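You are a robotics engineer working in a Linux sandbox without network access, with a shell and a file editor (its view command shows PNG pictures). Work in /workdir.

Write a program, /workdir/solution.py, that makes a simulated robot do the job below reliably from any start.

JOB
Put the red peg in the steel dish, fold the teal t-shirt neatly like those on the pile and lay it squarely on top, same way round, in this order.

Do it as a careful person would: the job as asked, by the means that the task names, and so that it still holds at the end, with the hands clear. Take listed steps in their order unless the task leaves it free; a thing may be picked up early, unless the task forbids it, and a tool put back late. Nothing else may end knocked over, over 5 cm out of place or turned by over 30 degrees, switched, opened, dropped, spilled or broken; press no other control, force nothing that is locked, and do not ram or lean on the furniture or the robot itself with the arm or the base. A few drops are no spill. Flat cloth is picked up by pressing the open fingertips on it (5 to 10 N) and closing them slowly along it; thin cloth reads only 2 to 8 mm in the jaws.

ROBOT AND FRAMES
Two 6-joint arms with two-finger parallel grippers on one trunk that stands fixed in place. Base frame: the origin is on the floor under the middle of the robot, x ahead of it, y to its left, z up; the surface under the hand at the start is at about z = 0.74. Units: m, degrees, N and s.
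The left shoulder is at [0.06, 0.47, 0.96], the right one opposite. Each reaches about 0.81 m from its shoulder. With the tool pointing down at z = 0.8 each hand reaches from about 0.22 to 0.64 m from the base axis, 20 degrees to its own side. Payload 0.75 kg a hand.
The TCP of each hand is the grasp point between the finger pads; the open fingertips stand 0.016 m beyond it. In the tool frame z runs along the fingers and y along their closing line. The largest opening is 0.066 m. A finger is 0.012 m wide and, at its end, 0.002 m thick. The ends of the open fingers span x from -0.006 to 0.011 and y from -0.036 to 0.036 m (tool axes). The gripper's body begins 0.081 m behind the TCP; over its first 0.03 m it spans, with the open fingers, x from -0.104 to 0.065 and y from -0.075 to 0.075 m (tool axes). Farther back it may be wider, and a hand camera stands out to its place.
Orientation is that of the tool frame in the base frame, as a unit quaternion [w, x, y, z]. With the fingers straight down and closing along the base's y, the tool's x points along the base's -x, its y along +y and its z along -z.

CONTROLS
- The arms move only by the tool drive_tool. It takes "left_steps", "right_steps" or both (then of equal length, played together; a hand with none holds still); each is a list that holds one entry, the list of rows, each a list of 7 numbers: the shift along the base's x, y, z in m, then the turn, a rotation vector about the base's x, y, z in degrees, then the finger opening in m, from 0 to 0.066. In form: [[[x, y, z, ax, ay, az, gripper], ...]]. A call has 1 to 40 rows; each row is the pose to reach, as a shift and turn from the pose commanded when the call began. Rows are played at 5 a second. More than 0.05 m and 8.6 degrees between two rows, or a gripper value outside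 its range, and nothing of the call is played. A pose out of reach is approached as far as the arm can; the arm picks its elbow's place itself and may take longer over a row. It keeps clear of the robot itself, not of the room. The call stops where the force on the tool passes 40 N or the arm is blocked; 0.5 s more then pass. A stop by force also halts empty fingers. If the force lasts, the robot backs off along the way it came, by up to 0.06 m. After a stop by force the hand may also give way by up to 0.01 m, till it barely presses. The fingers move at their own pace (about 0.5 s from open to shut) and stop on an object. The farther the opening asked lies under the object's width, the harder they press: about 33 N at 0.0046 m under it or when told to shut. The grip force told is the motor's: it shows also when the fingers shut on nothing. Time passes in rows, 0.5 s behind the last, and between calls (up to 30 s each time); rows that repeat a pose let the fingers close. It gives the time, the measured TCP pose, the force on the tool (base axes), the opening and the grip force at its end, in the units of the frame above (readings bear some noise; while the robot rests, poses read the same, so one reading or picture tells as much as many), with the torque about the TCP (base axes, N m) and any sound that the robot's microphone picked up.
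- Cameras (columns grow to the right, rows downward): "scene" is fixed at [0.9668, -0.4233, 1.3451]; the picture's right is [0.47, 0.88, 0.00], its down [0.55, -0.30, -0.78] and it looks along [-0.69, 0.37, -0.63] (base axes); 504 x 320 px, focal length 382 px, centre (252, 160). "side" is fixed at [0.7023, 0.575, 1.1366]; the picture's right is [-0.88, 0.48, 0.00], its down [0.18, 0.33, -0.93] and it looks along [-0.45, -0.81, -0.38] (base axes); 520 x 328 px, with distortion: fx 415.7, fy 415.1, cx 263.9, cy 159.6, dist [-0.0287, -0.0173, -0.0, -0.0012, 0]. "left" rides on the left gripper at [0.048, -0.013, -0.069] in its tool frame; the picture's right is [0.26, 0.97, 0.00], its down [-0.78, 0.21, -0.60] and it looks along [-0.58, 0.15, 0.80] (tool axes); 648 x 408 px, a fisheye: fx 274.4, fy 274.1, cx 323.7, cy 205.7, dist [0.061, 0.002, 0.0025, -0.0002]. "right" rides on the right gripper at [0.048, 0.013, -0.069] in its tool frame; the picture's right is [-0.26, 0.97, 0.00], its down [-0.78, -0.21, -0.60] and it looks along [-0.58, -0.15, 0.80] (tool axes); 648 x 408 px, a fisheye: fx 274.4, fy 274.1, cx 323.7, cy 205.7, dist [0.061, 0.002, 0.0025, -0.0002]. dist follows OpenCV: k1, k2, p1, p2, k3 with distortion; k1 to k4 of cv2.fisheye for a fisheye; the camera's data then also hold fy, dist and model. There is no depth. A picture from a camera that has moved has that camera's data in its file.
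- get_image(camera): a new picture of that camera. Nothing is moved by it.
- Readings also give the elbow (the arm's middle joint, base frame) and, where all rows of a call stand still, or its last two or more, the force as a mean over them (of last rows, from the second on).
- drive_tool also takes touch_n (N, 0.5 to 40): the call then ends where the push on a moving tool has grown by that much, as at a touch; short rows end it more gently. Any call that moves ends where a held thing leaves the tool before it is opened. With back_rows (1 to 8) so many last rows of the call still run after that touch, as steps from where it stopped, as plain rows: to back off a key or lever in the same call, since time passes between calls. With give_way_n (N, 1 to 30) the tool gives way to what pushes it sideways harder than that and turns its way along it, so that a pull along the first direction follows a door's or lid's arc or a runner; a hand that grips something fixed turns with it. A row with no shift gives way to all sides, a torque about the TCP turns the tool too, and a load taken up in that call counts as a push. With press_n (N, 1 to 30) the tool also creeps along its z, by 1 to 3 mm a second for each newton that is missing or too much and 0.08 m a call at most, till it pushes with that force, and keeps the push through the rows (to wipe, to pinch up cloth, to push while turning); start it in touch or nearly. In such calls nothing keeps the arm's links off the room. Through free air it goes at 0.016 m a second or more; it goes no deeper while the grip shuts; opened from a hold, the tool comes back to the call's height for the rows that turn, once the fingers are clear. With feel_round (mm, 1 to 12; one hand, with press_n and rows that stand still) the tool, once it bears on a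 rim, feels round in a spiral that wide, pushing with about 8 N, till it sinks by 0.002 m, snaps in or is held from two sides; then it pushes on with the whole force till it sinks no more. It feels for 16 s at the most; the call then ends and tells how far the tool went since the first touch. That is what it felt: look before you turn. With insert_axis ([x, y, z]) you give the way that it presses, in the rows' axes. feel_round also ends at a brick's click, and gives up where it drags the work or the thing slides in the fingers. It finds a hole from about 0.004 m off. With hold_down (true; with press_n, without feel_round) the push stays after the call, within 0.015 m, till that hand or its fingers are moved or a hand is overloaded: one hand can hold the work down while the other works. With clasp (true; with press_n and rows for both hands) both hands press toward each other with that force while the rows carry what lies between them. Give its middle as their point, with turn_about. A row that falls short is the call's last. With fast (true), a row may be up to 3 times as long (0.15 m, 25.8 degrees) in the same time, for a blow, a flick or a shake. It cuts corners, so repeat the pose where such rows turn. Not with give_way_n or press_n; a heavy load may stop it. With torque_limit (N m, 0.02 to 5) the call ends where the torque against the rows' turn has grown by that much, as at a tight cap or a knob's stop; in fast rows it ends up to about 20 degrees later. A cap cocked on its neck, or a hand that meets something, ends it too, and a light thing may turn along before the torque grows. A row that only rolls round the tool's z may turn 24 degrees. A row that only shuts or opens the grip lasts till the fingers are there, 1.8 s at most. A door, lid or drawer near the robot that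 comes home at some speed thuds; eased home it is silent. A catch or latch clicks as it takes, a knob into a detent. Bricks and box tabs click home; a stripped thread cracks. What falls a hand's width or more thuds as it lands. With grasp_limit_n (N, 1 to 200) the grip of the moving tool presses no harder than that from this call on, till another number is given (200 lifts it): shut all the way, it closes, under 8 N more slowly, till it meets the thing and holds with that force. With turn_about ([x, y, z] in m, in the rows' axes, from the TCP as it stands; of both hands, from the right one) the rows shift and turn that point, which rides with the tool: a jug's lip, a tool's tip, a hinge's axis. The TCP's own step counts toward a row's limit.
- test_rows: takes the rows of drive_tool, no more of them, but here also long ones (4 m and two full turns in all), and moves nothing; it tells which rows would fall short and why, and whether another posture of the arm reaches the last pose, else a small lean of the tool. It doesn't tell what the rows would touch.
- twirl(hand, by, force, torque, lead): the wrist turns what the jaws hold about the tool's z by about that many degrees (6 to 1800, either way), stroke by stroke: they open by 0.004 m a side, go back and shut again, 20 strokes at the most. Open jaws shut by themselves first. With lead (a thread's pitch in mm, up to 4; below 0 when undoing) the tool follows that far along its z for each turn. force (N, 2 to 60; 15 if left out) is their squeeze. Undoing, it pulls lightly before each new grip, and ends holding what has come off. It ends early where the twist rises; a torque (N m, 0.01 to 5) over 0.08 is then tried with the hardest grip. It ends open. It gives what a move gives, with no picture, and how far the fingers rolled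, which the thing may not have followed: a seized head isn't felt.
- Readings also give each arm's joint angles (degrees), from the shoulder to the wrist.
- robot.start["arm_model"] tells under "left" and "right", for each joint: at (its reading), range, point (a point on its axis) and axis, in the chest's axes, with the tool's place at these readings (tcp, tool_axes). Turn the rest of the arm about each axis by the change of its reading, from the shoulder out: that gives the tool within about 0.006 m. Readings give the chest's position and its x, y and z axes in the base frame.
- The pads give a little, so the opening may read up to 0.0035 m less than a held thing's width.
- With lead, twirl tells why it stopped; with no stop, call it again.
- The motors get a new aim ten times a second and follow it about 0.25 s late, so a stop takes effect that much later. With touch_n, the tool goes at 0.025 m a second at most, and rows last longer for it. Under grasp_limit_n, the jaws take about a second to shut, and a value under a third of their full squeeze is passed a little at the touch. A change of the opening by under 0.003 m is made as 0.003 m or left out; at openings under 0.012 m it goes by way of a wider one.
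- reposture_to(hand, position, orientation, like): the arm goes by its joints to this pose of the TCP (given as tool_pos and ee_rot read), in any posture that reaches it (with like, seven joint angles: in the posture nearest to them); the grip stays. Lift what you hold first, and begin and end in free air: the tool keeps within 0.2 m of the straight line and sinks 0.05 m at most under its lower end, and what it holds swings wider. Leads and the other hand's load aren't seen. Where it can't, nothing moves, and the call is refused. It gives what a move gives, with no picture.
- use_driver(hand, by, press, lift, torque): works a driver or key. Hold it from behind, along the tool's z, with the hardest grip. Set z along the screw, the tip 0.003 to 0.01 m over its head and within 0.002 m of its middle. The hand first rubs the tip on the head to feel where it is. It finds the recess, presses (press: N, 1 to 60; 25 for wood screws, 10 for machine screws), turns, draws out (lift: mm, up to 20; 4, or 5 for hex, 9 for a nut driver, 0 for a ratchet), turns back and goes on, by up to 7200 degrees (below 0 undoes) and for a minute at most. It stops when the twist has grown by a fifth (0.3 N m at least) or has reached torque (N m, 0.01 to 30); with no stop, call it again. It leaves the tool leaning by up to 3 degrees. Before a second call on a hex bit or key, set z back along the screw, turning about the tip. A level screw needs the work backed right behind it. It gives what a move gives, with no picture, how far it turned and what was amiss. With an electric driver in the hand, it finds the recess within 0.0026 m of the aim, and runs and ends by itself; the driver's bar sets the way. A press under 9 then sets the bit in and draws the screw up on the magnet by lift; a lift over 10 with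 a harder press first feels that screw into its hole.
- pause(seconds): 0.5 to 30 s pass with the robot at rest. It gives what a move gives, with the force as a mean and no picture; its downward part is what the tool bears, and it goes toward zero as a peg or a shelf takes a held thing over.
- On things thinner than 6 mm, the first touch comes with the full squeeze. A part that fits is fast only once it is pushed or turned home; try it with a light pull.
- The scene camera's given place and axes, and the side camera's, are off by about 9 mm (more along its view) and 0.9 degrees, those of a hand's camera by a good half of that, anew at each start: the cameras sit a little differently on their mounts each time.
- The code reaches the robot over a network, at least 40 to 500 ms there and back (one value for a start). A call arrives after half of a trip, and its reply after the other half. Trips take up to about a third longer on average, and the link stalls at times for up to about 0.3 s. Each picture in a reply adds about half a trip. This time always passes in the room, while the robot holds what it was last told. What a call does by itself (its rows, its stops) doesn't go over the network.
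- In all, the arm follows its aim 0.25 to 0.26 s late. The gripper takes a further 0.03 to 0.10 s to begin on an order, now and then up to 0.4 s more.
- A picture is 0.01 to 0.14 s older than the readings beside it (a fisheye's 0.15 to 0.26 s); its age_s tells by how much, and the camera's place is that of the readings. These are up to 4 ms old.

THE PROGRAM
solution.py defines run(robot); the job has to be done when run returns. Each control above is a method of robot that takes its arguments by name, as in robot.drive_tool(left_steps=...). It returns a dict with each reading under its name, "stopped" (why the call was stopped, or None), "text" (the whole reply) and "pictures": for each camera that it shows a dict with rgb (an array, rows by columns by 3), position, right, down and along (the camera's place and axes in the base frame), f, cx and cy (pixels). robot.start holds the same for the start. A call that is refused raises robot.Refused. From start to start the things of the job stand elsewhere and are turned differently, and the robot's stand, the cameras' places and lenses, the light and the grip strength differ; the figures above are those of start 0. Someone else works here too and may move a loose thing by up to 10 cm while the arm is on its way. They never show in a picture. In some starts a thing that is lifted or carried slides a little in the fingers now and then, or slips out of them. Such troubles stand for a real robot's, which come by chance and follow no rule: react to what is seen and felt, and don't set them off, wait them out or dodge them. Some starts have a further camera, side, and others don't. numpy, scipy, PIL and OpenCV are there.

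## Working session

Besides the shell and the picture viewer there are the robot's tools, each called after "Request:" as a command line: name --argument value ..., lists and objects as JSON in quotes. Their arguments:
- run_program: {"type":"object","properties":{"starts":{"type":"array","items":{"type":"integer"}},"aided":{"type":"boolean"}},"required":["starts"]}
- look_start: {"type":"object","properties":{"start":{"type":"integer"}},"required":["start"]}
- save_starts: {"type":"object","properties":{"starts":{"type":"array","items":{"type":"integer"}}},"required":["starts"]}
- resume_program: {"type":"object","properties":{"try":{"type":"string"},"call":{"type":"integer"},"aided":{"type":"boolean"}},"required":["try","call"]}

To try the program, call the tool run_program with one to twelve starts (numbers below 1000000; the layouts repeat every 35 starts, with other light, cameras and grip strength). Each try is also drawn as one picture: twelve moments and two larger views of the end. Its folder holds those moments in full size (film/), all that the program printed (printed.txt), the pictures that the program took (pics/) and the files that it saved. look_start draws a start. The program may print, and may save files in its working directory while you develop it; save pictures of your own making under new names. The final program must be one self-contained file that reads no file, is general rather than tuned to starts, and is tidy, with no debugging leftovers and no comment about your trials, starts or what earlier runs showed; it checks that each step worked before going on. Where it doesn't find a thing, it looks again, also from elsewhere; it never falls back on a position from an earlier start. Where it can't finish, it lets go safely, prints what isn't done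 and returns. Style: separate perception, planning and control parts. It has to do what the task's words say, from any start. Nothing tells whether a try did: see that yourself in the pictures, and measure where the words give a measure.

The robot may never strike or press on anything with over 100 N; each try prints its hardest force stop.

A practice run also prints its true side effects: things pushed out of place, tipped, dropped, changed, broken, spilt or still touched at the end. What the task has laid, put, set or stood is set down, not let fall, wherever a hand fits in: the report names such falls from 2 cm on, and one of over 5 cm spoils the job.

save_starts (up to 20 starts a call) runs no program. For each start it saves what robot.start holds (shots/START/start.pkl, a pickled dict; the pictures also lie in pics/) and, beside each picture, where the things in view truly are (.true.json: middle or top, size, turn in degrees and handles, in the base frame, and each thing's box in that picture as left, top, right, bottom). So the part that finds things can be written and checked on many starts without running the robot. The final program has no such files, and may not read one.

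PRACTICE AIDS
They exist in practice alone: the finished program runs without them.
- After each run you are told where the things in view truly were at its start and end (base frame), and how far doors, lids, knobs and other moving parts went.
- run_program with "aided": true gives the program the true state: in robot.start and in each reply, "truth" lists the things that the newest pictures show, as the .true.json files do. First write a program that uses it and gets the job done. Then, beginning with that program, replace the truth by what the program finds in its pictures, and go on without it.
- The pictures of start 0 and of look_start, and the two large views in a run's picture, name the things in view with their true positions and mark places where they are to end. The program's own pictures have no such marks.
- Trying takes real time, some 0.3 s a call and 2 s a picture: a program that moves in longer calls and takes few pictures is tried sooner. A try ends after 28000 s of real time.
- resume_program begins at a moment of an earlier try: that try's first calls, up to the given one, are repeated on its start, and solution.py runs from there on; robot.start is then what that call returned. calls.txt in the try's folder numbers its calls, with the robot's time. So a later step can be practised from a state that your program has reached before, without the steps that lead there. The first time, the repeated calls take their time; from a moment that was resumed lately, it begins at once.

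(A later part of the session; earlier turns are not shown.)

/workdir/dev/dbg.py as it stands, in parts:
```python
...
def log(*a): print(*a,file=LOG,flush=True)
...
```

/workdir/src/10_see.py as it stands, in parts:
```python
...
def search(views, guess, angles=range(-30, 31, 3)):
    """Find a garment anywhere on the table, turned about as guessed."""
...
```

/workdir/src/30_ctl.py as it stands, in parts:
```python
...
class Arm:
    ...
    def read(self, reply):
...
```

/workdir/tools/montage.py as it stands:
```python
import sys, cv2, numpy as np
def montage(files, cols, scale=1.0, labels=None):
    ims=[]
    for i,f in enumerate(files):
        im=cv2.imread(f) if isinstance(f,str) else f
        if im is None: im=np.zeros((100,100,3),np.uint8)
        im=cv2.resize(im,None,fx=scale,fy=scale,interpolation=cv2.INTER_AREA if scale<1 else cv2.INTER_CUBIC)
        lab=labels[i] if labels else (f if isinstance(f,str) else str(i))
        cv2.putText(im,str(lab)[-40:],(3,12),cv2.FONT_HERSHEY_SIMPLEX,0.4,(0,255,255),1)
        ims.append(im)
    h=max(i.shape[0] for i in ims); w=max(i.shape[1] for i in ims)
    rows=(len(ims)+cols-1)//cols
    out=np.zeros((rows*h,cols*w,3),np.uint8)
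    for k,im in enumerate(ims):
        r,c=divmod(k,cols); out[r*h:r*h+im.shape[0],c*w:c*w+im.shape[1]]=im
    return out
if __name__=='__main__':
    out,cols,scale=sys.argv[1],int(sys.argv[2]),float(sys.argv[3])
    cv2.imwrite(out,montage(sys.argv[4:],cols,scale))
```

View /workdir/viz/m2.png

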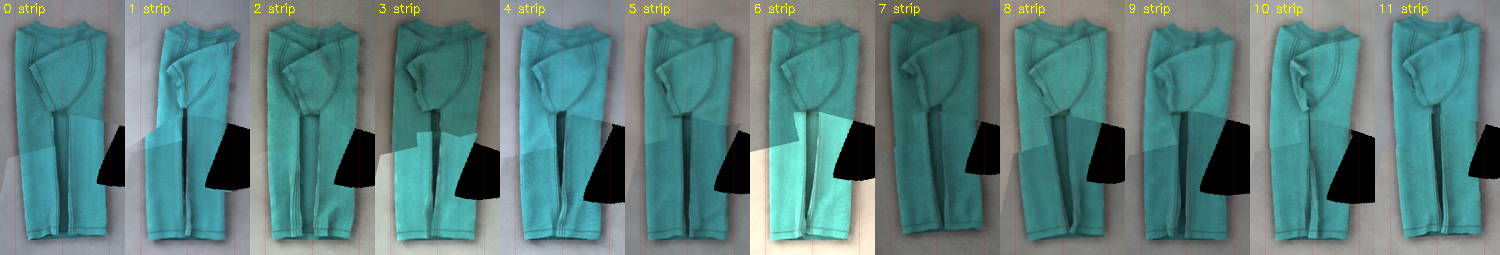

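View /workdir/viz/m1.png

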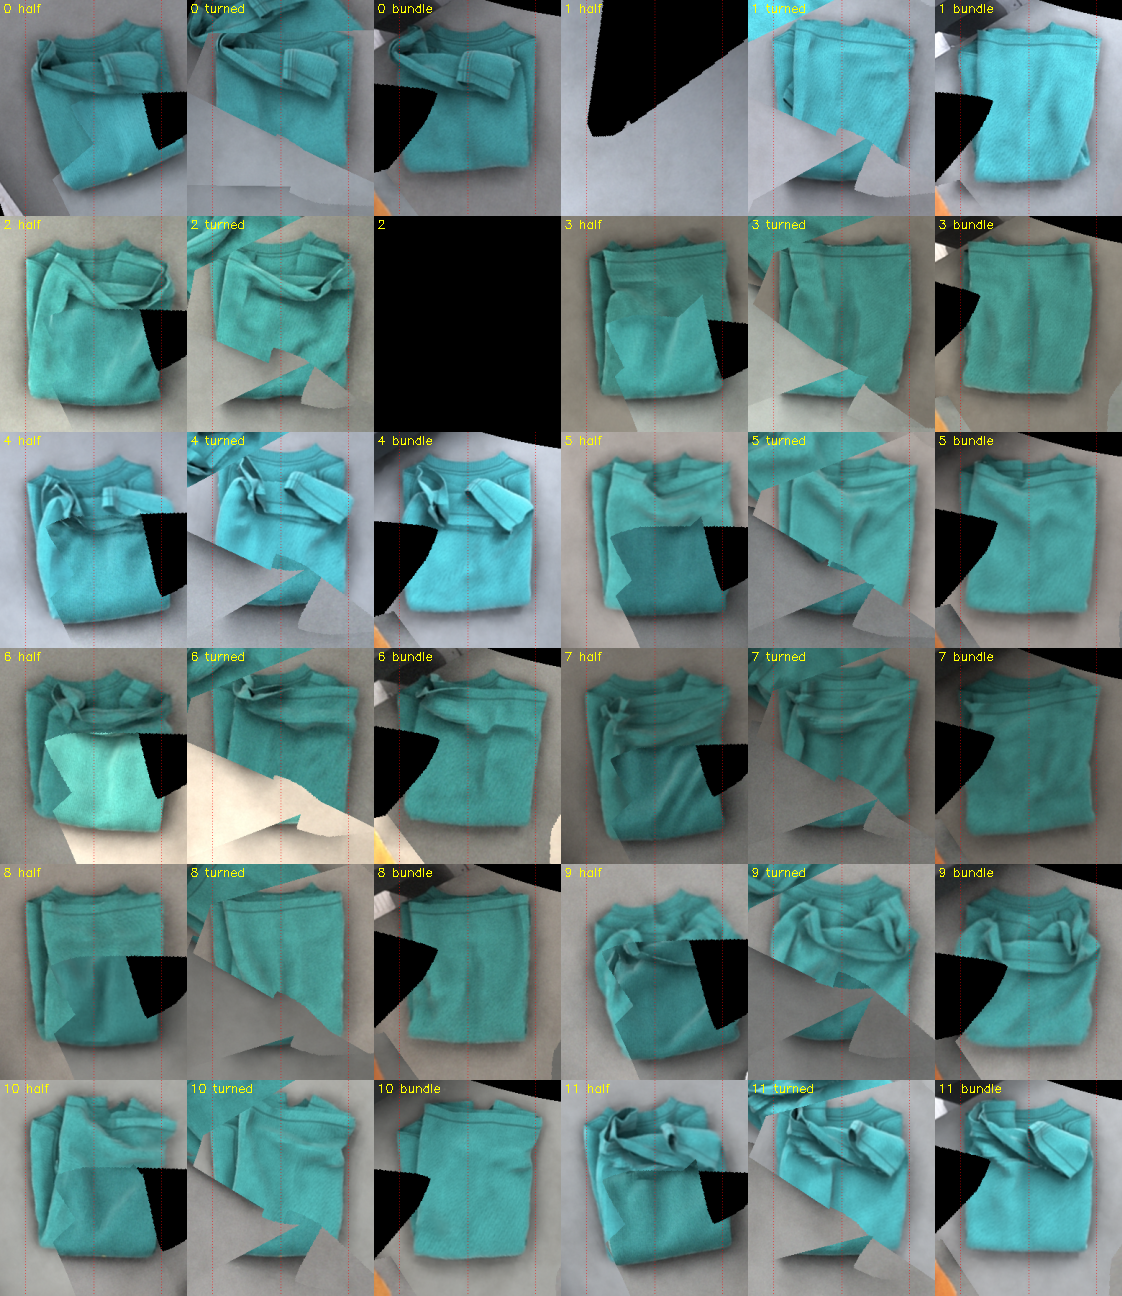

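```bash
cd /workdir && for s in 2 7; do awk '/^== push/{p=1} /^== bundle/{p=0} p' runs/022_start$s/log.txt | grep -v "truth\|found\|left tip" | cut -c1-130; done; awk '/^== return/{p=1} p' runs/022_start4/log.txt | grep "THINGS\|FINAL.*orange\|pile q" | cut -c1-150; python3 - <<'E'
import sys,pickle; sys.path.insert(0,'tools')
import cv2,numpy as np
from montage import montage
ims=[];labs=[]
for s in (0,6,8,11):
    A=pickle.load(open(f'runs/022_start{s}/pics.pkl','rb'))
    for k in ('left','right'):
        p=[p for t,c,p in A if t=='laying' and c==k][0]; ims.append(p['rgb'][:,:,::-1].copy()); labs.append(f'{s} {k}')
cv2.imwrite('viz/m1.png',montage(ims,2,0.9,labs))
E
```

```text
== push
t=202.8 right tip [ 0.33  -0.518  0.861] err [-7.  6. -6.] dR [1.3 2.5 0. ] F [-0.2  0.2  5.7] w 0.0657
t=204.3 right tip [ 0.333 -0.524  0.771] err [-5.  0. -0.] dR [0.4 0.9 0.2] F [ 2.8 -0.3  5.5] w 0.0657
t=205.5 right tip [ 0.336 -0.524  0.747] err [-2.  0. -0.] dR [ 0.3  0.2 -0.2] F [ 2.5 -2.   6.3] w 0.0657
t=209.6 right tip [ 0.34  -0.299  0.761] err [0. 0. 0.] dR [0. 0. 0.] F [-0.1  1.9 -1.5] w 0.0655
  !! False stopped in row 17 (right hand): the force on the tool passed its limit at 40 N (the readings are from after the stop); 
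t=211.1 right tip [ 0.334 -0.287  0.761] err [0. 0. 0.] dR [0. 0. 0.] F [ 0.9  4.3 -2.4] w 0.0657
  !! False stopped in row 4 (right hand): the force on the tool passed its limit at 40 N (the readings are from after the stop); t
t=212.3 right tip [ 0.333 -0.278  0.761] err [0. 0. 0.] dR [0. 0. 0.] F [-5.1  1.8 -0.4] w 0.0657
  !! False stopped in row 2 (right hand): the force on the tool passed its limit at 40 N (the readings are from after the stop); t
t=213.2 right tip [ 0.331 -0.261  0.761] err [ 5. -5.  9.] dR [ 0.6 -1.6  0.5] F [ -6.7 -11.6  20.2] w 0.0655
t=214.3 right tip [ 0.324 -0.267  0.761] err [-2. -1.  8.] dR [ 0.9 -0.6 -0.2] F [8.5 7.2 5.6] w 0.0648
t=216.1 right tip [ 0.327 -0.27   0.884] err [ 1. -4.  1.] dR [-0.8 -0.2  1.1] F [ 0.5  0.2 -8.7] w 0.0657
== pile
t=221.0 right tip [ 0.337 -0.152  1.056] err [-2.  4. -5.] dR [-1.1  0.9  0.8] F [-12.4 -13.7  -9.8] w 0.0657
  pile q 0.61
  THINGS peg ([0.55, -0.358], 88) dish ([0.555, -0.353], 88) pile (([0.333, -0.176], 1), array([0.182, 0.222, 0.793]))
== push
t=224.9 right tip [ 0.331 -0.292  0.861] err [-2. -5. -6.] dR [ 0.4  1.6 -0.3] F [-0.9 -0.1  4.7] w 0.0657
t=226.4 right tip [ 0.33  -0.289  0.772] err [-4. -2. -0.] dR [0.6 0.5 0.2] F [3.1 0.8 5.2] w 0.0657
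t=228.0 right tip [ 0.334 -0.289  0.759] err [0. 0. 0.] dR [0. 0. 0.] F [-1.9 -1.7  2.3] w 0.0659
  !! False stopped in row 3 (right hand): the force on the tool passed its limit at 40 N (the readings are from after the stop); t
t=229.8 right tip [ 0.346 -0.286  0.899] err [11.  3. 10.] dR [ 0.1 -1.8  0.2] F [ 2.5  0.7 -9.1] w 0.0657
== pile
t=234.8 right tip [ 0.347 -0.171  1.06 ] err [ 1.  6. -1.] dR [-1.2  0.4  0.3] F [-12.9 -12.2  -9.6] w 0.0657
  pile q 0.56
  THINGS peg ([0.55, -0.358], 88) dish ([0.555, -0.353], 88) pile (([0.335, -0.176], 0), array([0.182, 0.222, 0.793]))
== push
t=238.7 right tip [ 0.33  -0.29   0.859] err [-5. -3. -8.] dR [ 0.5  1.7 -0. ] F [-3.3  0.4  2.9] w 0.0657
t=240.1 right tip [ 0.332 -0.288  0.774] err [-4. -1.  2.] dR [0.5 0.7 0.3] F [2.5 0.3 5.7] w 0.0657
t=241.6 right tip [ 0.334 -0.289  0.76 ] err [0. 0. 0.] dR [0. 0. 0.] F [-2.3 -2.3  4.4] w 0.0657
  !! False stopped in row 3 (right hand): the force on the tool passed its limit at 46 N (the readings are from after the stop); t
t=243.3 right tip [ 0.346 -0.283  0.898] err [12.  6.  8.] dR [ 0.2 -1.6  0.5] F [ 0.2 -0.2 -7.8] w 0.0657
== pile
t=248.3 right tip [ 0.349 -0.173  1.061] err [-0.  3.  0.] dR [-1.2  0.3  0.7] F [-13.3 -12.4  -9.6] w 0.0657
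  pile q 0.54
  THINGS peg ([0.55, -0.358], 88) dish ([0.555, -0.353], 88) pile (([0.335, -0.176], 1), array([0.183, 0.222, 0.794]))
== return
t=250.5 right tip [ 0.353 -0.28   1.038] err [ 3. -4. -3.] dR [-0.7 -0.3  0.4] F [13.8  9.2  5.7] w 0.0657
t=266.4 right tip [ 0.332 -0.1    0.869] err [-2. -1.  2.] dR [-2.5 -0.2  0.2] F [ -6.1 -11.7   0.7] w 0.0657
t=267.9 right tip [ 0.329 -0.099  0.769] err [-4.  0. -3.] dR [-1.1  0.2  0.5] F [1.3 2.8 3. ] w 0.0657
t=269.4 right tip [ 0.331 -0.101  0.744] err [-2. -3. -3.] dR [-0.5 -0.1  0.2] F [2. 6. 3.] w 0.0657
t=272.9 right tip [ 0.34  -0.313  0.756] err [ 3. -1.  5.] dR [0.9 0.  0.8] F [ 7.2 11.4 -3.9] w 0.0657
t=273.7 right tip [ 0.339 -0.301  0.758] err [2. 1. 6.] dR [ 1.2  0.1 -0.4] F [-6.9 -8.1  4. ] w 0.0657
t=275.4 right tip [ 0.336 -0.298  0.882] err [-1.  4.  0.] dR [ 0.4  0.5 -0.2] F [ 0.8 -1.2 -8. ] w 0.0657
== pile
t=280.7 right tip [ 0.355 -0.414  1.06 ] err [ 4. -1. -1.] dR [ 1.4  1.7 -0.4] F [-12.1   0.   -8. ] w 0.0657
  pile q 0.75
  THINGS peg ([0.55, -0.358], 88) dish ([0.555, -0.353], 88) pile (([0.34, -0.408], -2), array([0.182, 0.222, 0.793]))
== endside
t=284.6 right tip [ 0.369 -0.194  0.881] err [ 1.  0. -0.] dR [-0.   0.4  0.8] F [-10.6 -10.9   0.3] w 0.0657
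  FINAL {'name': 'teal t-shirt', 'centre': [0.336, 0.112, 0.752], 'corners': [[0.383, -0.008, 0.756], [0.461, 0.148, 0.748], [0.28
  FINAL {'name': 'folded orange t-shirt', 'centre': [0.35, -0.405, 0.792], 'size': [0.189, 0.229, 0.021], 'yaw': -93.0, 'tilt': 0,
  FINAL {'name': 'folded yellow t-shirt', 'centre': [0.361, -0.408, 0.771], 'size': [0.189, 0.229, 0.021], 'yaw': -92.0, 'tilt': 0
  FINAL {'name': 'folded red t-shirt', 'centre': [0.352, -0.403, 0.75], 'size': [0.189, 0.229, 0.021], 'yaw': -92.0, 'tilt': 0, 'f
t=285.9 right tip [ 0.368 -0.194  0.903] err [ 0. -0.  3.] dR [-0.6  0.7  0. ] F [ 0.2 -0.2 -7.5] w 0.0657
== push
t=222.9 right tip [ 0.295 -0.53   0.864] err [-2.  5. -3.] dR [ 1.9  1.9 -0.3] F [ 3.  -1.3  7.6] w 0.0659
t=224.5 right tip [ 0.295 -0.534  0.772] err [-3.  2. -0.] dR [0.9 1.  0.3] F [ 3.8 -2.2  5.7] w 0.0659
t=226.4 right tip [ 0.295 -0.536  0.746] err [-2. -0. -1.] dR [-0.   0.5 -0.3] F [ 2.1 -1.9  6. ] w 0.0659
t=230.3 right tip [ 0.329 -0.325  0.758] err [0. 0. 0.] dR [0. 0. 0.] F [ 2.5  2.1 -3.1] w 0.0659
  !! False stopped in row 16 (right hand): the force on the tool passed its limit at 40 N (the readings are from after the stop); 
t=232.0 right tip [ 0.322 -0.301  0.756] err [0. 0. 0.] dR [0. 0. 0.] F [ 2.8  2.  -2.6] w 0.0659
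  !! False stopped in row 5 (right hand): the force on the tool passed its limit at 40 N (the readings are from after the stop); t
t=233.6 right tip [ 0.323 -0.285  0.756] err [0. 0. 0.] dR [0. 0. 0.] F [ 5.4  3.1 -2.3] w 0.0659
  !! False stopped in row 3 (right hand): the force on the tool passed its limit at 40 N (the readings are from after the stop); t
t=234.7 right tip [ 0.323 -0.26   0.757] err [-1. -4.  5.] dR [ 0.5 -0.3 -0.6] F [-8.7 -7.9  9.1] w 0.0659
t=235.8 right tip [ 0.314 -0.27   0.752] err [-10.  -4.   0.] dR [0.2 0.8 0.5] F [ 5.7  4.9 -1.3] w 0.0659
t=237.7 right tip [ 0.328 -0.266  0.887] err [ 4. -1.  5.] dR [ 0.5 -0.4 -1. ] F [ -0.9   0.8 -10.3] w 0.0659
== pile
t=242.9 right tip [ 0.338 -0.15   1.06 ] err [-1.  5. -1.] dR [-1.1  0.6  0.7] F [-15.9 -15.2 -11.4] w 0.0659
  pile q 0.79
  THINGS peg ([0.501, -0.342], 92) dish ([0.509, -0.345], 92) pile (([0.325, -0.164], 1), array([0.182, 0.227, 0.796]))
  pile q 0.67
  THINGS peg ([0.496, -0.35], -87) dish ([0.503, -0.347], 92) pile (([0.335, -0.4], -5), array([0.181, 0.229, 0.807]))
  FINAL {'name': 'folded orange t-shirt', 'centre': [0.327, -0.393, 0.792], 'size': [0.189, 0.229, 0.021], 'yaw': -92.0, 'tilt': 0, 'foot_top_z': [0.7
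  pile q 0.66
  THINGS peg ([0.496, -0.35], -87) dish ([0.503, -0.347], 92) pile (([0.335, -0.402], -5), array([0.181, 0.229, 0.807]))
  FINAL {'name': 'folded orange t-shirt', 'centre': [0.324, -0.402, 0.792], 'size': [0.189, 0.229, 0.021], 'yaw': -95.0, 'tilt': 0, 'foot_top_z': [0.7
  pile q 0.65
  THINGS peg ([0.496, -0.35], -87) dish ([0.503, -0.347], 92) pile (([0.335, -0.401], -5), array([0.182, 0.229, 0.807]))
  FINAL {'name': 'folded orange t-shirt', 'centre': [0.324, -0.402, 0.792], 'size': [0.189, 0.229, 0.021], 'yaw': -95.0, 'tilt': 0, 'foot_top_z': [0.7
  pile q 0.66
  THINGS peg ([0.496, -0.35], -87) dish ([0.503, -0.347], 92) pile (([0.335, -0.401], -4), array([0.182, 0.229, 0.807]))
  FINAL {'name': 'folded orange t-shirt', 'centre': [0.323, -0.402, 0.792], 'size': [0.189, 0.229, 0.021], 'yaw': -95.0, 'tilt': 0, 'foot_top_z': [0.7
```

View /workdir/viz/m1.png

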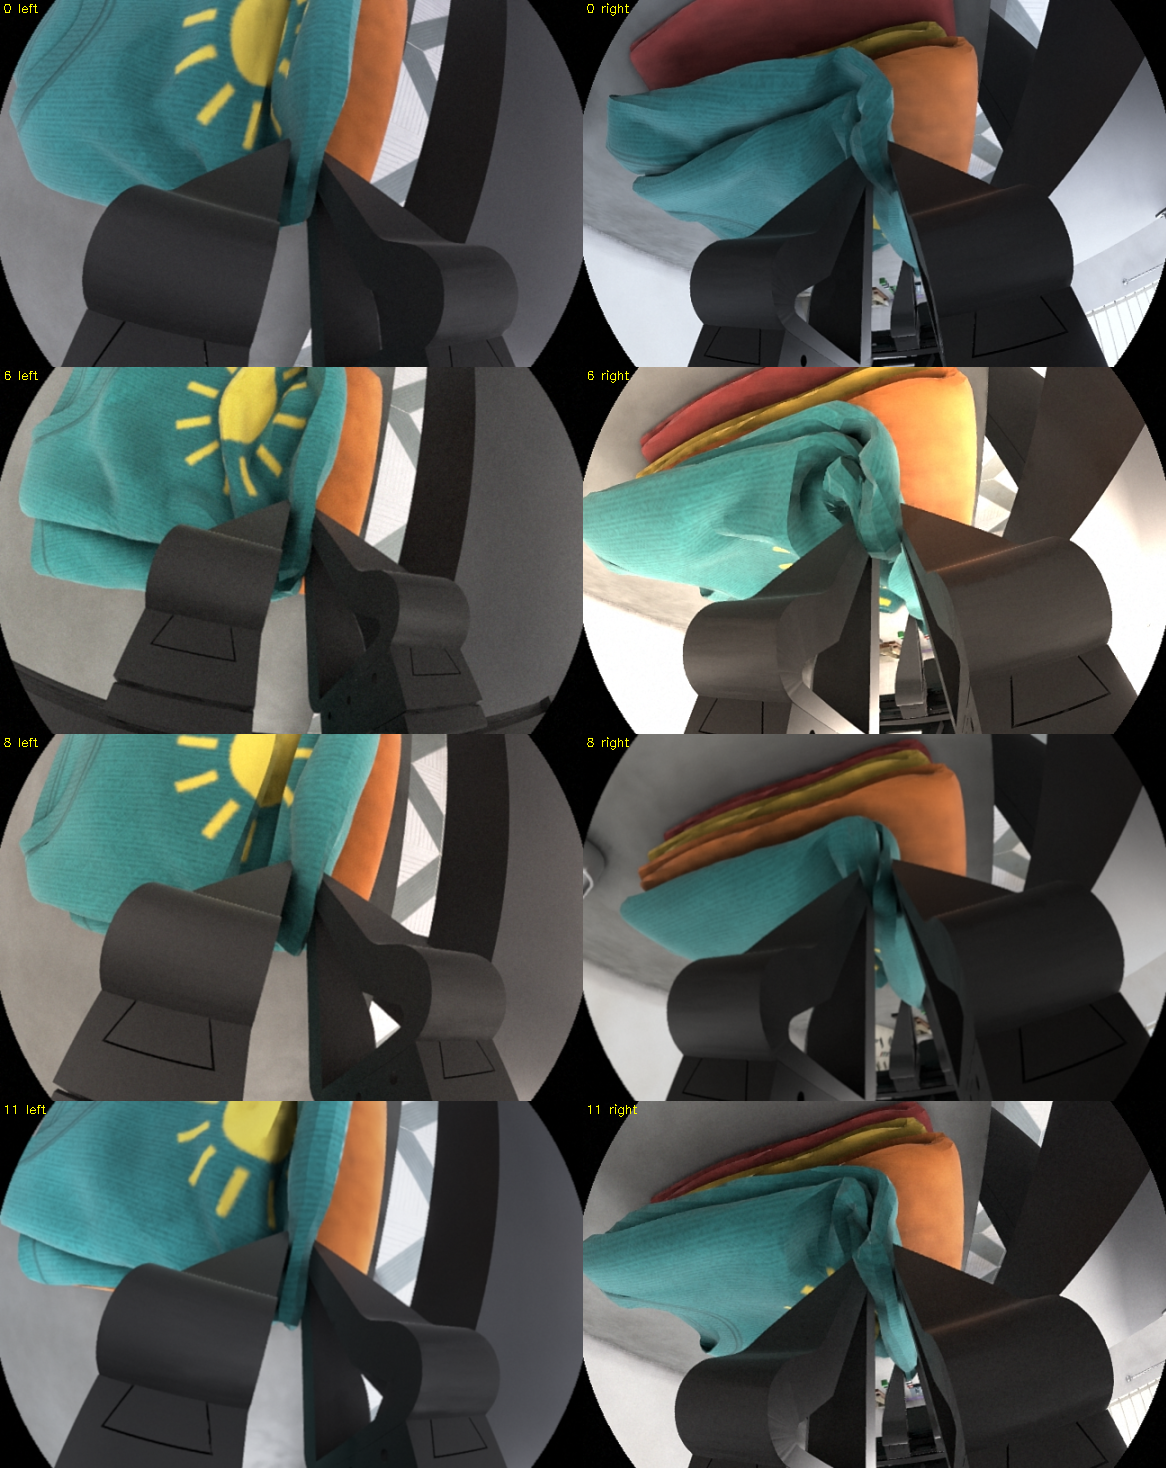

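```bash
cd /workdir && python3 - <<'E'
import re,numpy as np
for run in ('021','022'):
  for s in range(12):
    L=open(f'runs/{run}_start{s}/log.txt').read().split('\n')
    try: i=L.index('== push') if run=='022' else L.index('== pile')
    except: continue
    out=[]
    for k,l in enumerate(L[i+1:],i+1):
        if l.startswith('== '): break
        m=re.match(r't=\S+ right tip \[(.*?)\]',l)
        if m:
            p=np.array(m[1].split(),float)
            if p[2]<0.768: out.append(f"{p[1]*1000:.0f}:{(p[2]-.74)*1000:.0f}"+('!' if L[k+1].startswith('  !!') else ''))
    E={(d:=eval(l[6:]))['name']:d for l in L if l.startswith('  END')}
    print(run,s,' '.join(out),'|',[(n.split()[1][0],round(d['centre'][0]*1000),round(d['centre'][1]*1000),round(d['yaw']+90)) for n,d in E.items() if 'folded' in n])
for run in ('021','022'):
  w=[]
  for s in range(12):
    L=open(f'runs/{run}_start{s}/log.txt').read().split('\n')
    b=[l for l in L if 'waist' in l]
    if b: w.append((s,[round(1000*np.mean(eval(re.search(r'\{.*\}',x)[0])['waist'])) for x in (b[0],b[-2])]))
  print(run,w)
E
grep -h "dish score" runs/022_*/log.txt | awk '{printf "%s ",$3}'; echo; grep -h "local" runs/022_*/log.txt | awk '{print $NF}' | sort -n | head -8 | tr '\n' ' '; echo; grep -B12 -A12 "SLIPPED" runs/022_start1/log.txt | grep -v truth | cut -c1-150;  grep -B6 -A3 "!!" runs/022_start6/log.txt | grep -v truth | cut -c1-220; grep -B6 -A4 "52 N" runs/022_start1/log.txt | grep -v truth | cut -c1-150
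```

```text
021 1 -455:10 -398:7 -338:8 -271:15 -240:15 | [('o', 350, -146, -5), ('y', 365, -146, -3), ('r', 361, -147, -3)]
021 2 -523:8 -470:12 -412:14 -348:17 -331:18! -306:12 -243:13 | [('o', 355, -142, 0), ('y', 368, -142, 1), ('r', 360, -151, -1)]
021 3 -530:10 -475:12 -414:13 -351:14 -308:15! -275:13 -240:13 | [('o', 337, -153, 3), ('y', 351, -150, 3), ('r', 346, -150, 3)]
021 4 -511:10 -457:9 -397:9 -334:11 -273:13 -261:12! -247:12 | [('o', 323, -156, 9), ('y', 339, -151, 5), ('r', 334, -152, 3)]
021 5 -463:8 -408:8 -347:12 -310:12! -288:12 -241:12 | [('o', 333, -159, -4), ('y', 346, -160, -2), ('r', 339, -160, -3)]
021 6 -500:10 -446:10 -381:13 -318:18 -277:18! -242:14 | [('o', 330, -152, 1), ('y', 349, -140, 4), ('r', 344, -145, 4)]
021 7 -534:9 -479:8 -417:9 -354:13 -290:13 -272:13! -246:13 | [('o', 328, -154, -2), ('y', 344, -150, 0), ('r', 337, -150, -1)]
021 8 -527:9 -472:13 -411:11 -351:11 -286:12 -241:8 | [('o', 353, -155, -2), ('y', 364, -157, -2), ('r', 361, -154, -2)]
021 9 -440:9 -385:11 -328:12 -311:12! -284:13 -241:13 | [('o', 331, -144, -3), ('y', 343, -146, -2), ('r', 337, -147, -3)]
021 10 -462:10 -408:10 -347:11 -286:11 -242:11 | [('o', 306, -158, 18), ('y', 323, -142, 11), ('r', 319, -141, 8)]
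021 11 -521:7 -470:10 -409:12 -349:11 -295:15! -274:14 -243:12 | [('o', 342, -156, 5), ('y', 360, -143, 6), ('r', 354, -143, 5)]
022 0 -542:5 -257:20 -262:20 | [('o', 331, -169, 2), ('y', 344, -166, 3), ('r', 339, -210, 4)]
022 1 -455:8 -257:16 -268:11 | [('o', 349, -159, -2), ('y', 359, -161, -2), ('r', 356, -163, -2)]
022 2 -524:7 -299:21! -287:21! -278:21! -261:21 -267:21 | []
022 3 -530:5 -286:20! -277:18! -258:19 -267:16 | [('o', 334, -163, 1), ('y', 347, -162, 2), ('r', 342, -169, 1)]
022 4 -513:6 -260:15 -271:11 | [('o', 330, -165, 2), ('y', 344, -163, 2), ('r', 337, -166, 1)]
022 5 -463:7 -258:13 -268:8 | [('o', 325, -170, -4), ('y', 336, -172, -3), ('r', 330, -173, -4)]
022 6 -501:6 -256:20 -261:19 | [('o', 336, -158, 0), ('y', 349, -158, 1), ('r', 341, -172, 1)]
022 7 -536:6 -325:18! -301:16! -285:16! -260:17 -270:12 | [('o', 329, -163, 0), ('y', 341, -163, 0), ('r', 333, -166, 0)]
022 8 -525:7 -260:15 -272:8 | [('o', 350, -171, -5), ('y', 360, -176, -5), ('r', 356, -174, -5)]
022 9 -439:7 -258:14 -267:9 | [('o', 326, -157, -3), ('y', 337, -160, -2), ('r', 330, -163, -3)]
022 10 -463:7 -258:13 -269:10 | [('o', 317, -163, 3), ('y', 331, -161, 4), ('r', 326, -161, 2)]
022 11 -522:6 -260:17 -271:13 | [('o', 340, -164, 3), ('y', 353, -162, 3), ('r', 348, -163, 3)]
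021 [(1, [230, 227]), (2, [236, 241]), (3, [240, 239]), (4, [229, 227]), (5, [238, 230]), (6, [238, 238]), (7, [222, 228]), (8, [235, 238]), (9, [248, 240]), (10, [233, 230]), (11, [233, 239])]
022 [(0, [246, 246]), (1, [236, 231]), (2, [232, 234]), (3, [238, 239]), (4, [235, 236]), (5, [234, 233]), (6, [244, 239]), (7, [226, 229]), (8, [236, 238]), (9, [236, 232]), (10, [240, 237]), (11, [240, 246])]
0.39 0.34 0.72 0.68 0.34 0.26 0.7 0.7 0.34 0.29 0.72 0.71 0.31 0.26 0.68 0.68 0.36 0.33 0.73 0.36 0.34 0.71 0.7 0.36 0.39 0.67 0.33 0.32 0.69 0.75 0.34 0.32 0.68 0.71 0.38 0.31 0.73 0.72 0.34 0.28 0.72 0.74 0.39 0.38 0.71 0.71 
0.88 0.94 0.96 0.96 0.98 0.99 0.99 1.0 
t=142.0 right tip [ 0.439 -0.127  0.776] err [-0.  0.  1.] dR [ 0.7 -0.9 -0.1] F [-8.  -4.7  4.8] w 0.0381
t=142.8 left tip [ 0.341 -0.065  0.765] err [4. 0. 1.] dR [-0.1 -0.3  0.6] F [ 1.8 -0.6  5.5] w 0.0375
t=142.8 right tip [ 0.437 -0.129  0.764] err [-2. -2.  0.] dR [ 0.1 -0.1  0.1] F [-9.3 -5.7  5.3] w 0.0381
t=143.9 left tip [ 0.338 -0.065  0.753] err [1. 1. 1.] dR [-0.2 -0.2  0.1] F [ 3.2 -6.6  5.2] w 0.0375
t=143.9 right tip [ 0.437 -0.129  0.749] err [-2. -2. -3.] dR [-0.2  0.   0. ] F [-14.3 -10.    5.3] w 0.0381
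t=147.1 left tip [ 0.331 -0.06   0.748] err [ -4. -23.  -2.] dR [-4.  -0.7 -2.2] F [  1.8 -31.    9. ] w 0.0062
t=147.1 right tip [ 0.448 -0.111  0.746] err [-1.  8. -4.] dR [-0.  -0.5  0.1] F [-17.1 -12.4  13.5] w 0.0034
== half pinch
t=149.5 left tip [ 0.332 -0.042  0.786] err [0. 0. 0.] dR [0. 0. 0.] F [-3.4  8.9  0.4] w 0.0
t=149.5 right tip [ 0.458 -0.119  0.793] err [0. 0. 0.] dR [0. 0. 0.] F [-1.7 -0.8  0.1] w 0.0034
  !! False stopped in row 4 (left hand): the held thing left the tool; the commanded pose is now the measured one ['stopped in row 4 (left hand): the 
  SLIPPED
t=150.7 left tip [ 0.337 -0.035  0.748] err [ 0.  8. -8.] dR [ 1.9 -0.5  0.3] F [-5.8  8.7 20.1] w 0.0
t=150.7 right tip [ 0.449 -0.115  0.746] err [ -7.   1. -10.] dR [0.9 1.7 0.2] F [-3.6 -3.4 14.3] w 0.0034
t=151.6 left tip [ 0.341 -0.031  0.75 ] err [0. 0. 0.] dR [0. 0. 0.] F [-0.3 -0.6 -2.9] w 0.0127
t=151.6 right tip [ 0.449 -0.114  0.746] err [0. 0. 0.] dR [0. 0. 0.] F [ 0.2 -0.1  3. ] w 0.0223
  !! False stopped in row 2 (left hand): the force on the tool passed its limit at 52 N (the readings are from after the stop); the commanded pose is 
t=152.7 left tip [ 0.341 -0.038  0.808] err [ 1. -7.  8.] dR [-0.3  1.1  0.6] F [-1.2  1.9 -8.2] w 0.0223
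t=152.7 right tip [ 0.453 -0.116  0.798] err [ 3. -2.  2.] dR [-1.  -0.1  0.1] F [-2.3 -0.5 -8. ] w 0.0223
== far
t=158.2 left tip [0.473 0.242 1.059] err [ 4. -5. 18.] dR [1.7 1.3 0.9] F [-25.5  13.  -14. ] w 0.0642
t=158.2 right tip [ 0.364 -0.061  1.051] err [ 9.  9. 11.] dR [ 0.  -1.6  0.6] F [-19.6 -23.4 -15.1] w 0.066
  SHIRT [ 0.381 -0.099] 61.3 {'left': [0.062, 0.056], 'right': [-0.092, -0.118]} q 0.84
t=146.2 left tip [ 0.335 -0.056  0.77 ] err [ 2.  7. -5.] dR [ 1.1  0.4 -0. ] F [ 0.6 -5.8  5.6] w 0.038
t=146.2 right tip [ 0.435 -0.128  0.778] err [-1.  2.  3.] dR [ 0.6 -0.5  0. ] F [3.1 2.7 5.3] w 0.038
t=147.1 left tip [ 0.333 -0.055  0.756] err [ 0.  8. -7.] dR [1.5 0.5 0.8] F [-5.4 20.   4.4] w 0.038
t=147.1 right tip [ 0.433 -0.131  0.764] err [-3.  0. -0.] dR [-0.1  0.3  0. ] F [2.2 1.7 3.9] w 0.038
t=148.2 left tip [ 0.332 -0.062  0.755] err [0. 0. 0.] dR [0. 0. 0.] F [-2.2  4.7  4.9] w 0.038
t=148.2 right tip [ 0.434 -0.131  0.751] err [0. 0. 0.] dR [0. 0. 0.] F [3.7 2.8 4. ] w 0.038
  !! False None ["left hand out of reach, approached as far as the arm can: row 2 (row 2: the arm would meet the robot's body; short by 0.003 m and 0.0 degrees)"]
t=151.5 left tip [ 0.347 -0.056  0.743] err [ 16. -22.  -7.] dR [-3.5 -1.5 -1.1] F [-1.3 -4.5 10.2] w 0.0026
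t=151.5 right tip [ 0.447 -0.114  0.744] err [ 2.  8. -6.] dR [ 0.1 -0.7 -0.4] F [-16.6 -11.9  13.6] w 0.0035
== half pinch
  !! False stopped in row 4 (left hand): the held thing left the tool; the commanded pose is now the measured one ['stopped in row 4 (left hand): the 
  SLIPPED
t=150.7 left tip [ 0.337 -0.035  0.748] err [ 0.  8. -8.] dR [ 1.9 -0.5  0.3] F [-5.8  8.7 20.1] w 0.0
t=150.7 right tip [ 0.449 -0.115  0.746] err [ -7.   1. -10.] dR [0.9 1.7 0.2] F [-3.6 -3.4 14.3] w 0.0034
t=151.6 left tip [ 0.341 -0.031  0.75 ] err [0. 0. 0.] dR [0. 0. 0.] F [-0.3 -0.6 -2.9] w 0.0127
t=151.6 right tip [ 0.449 -0.114  0.746] err [0. 0. 0.] dR [0. 0. 0.] F [ 0.2 -0.1  3. ] w 0.0223
  !! False stopped in row 2 (left hand): the force on the tool passed its limit at 52 N (the readings are from after the stop); the commanded pose is 
t=152.7 left tip [ 0.341 -0.038  0.808] err [ 1. -7.  8.] dR [-0.3  1.1  0.6] F [-1.2  1.9 -8.2] w 0.0223
t=152.7 right tip [ 0.453 -0.116  0.798] err [ 3. -2.  2.] dR [-1.  -0.1  0.1] F [-2.3 -0.5 -8. ] w 0.0223
== far
t=158.2 left tip [0.473 0.242 1.059] err [ 4. -5. 18.] dR [1.7 1.3 0.9] F [-25.5  13.  -14. ] w 0.0642
```

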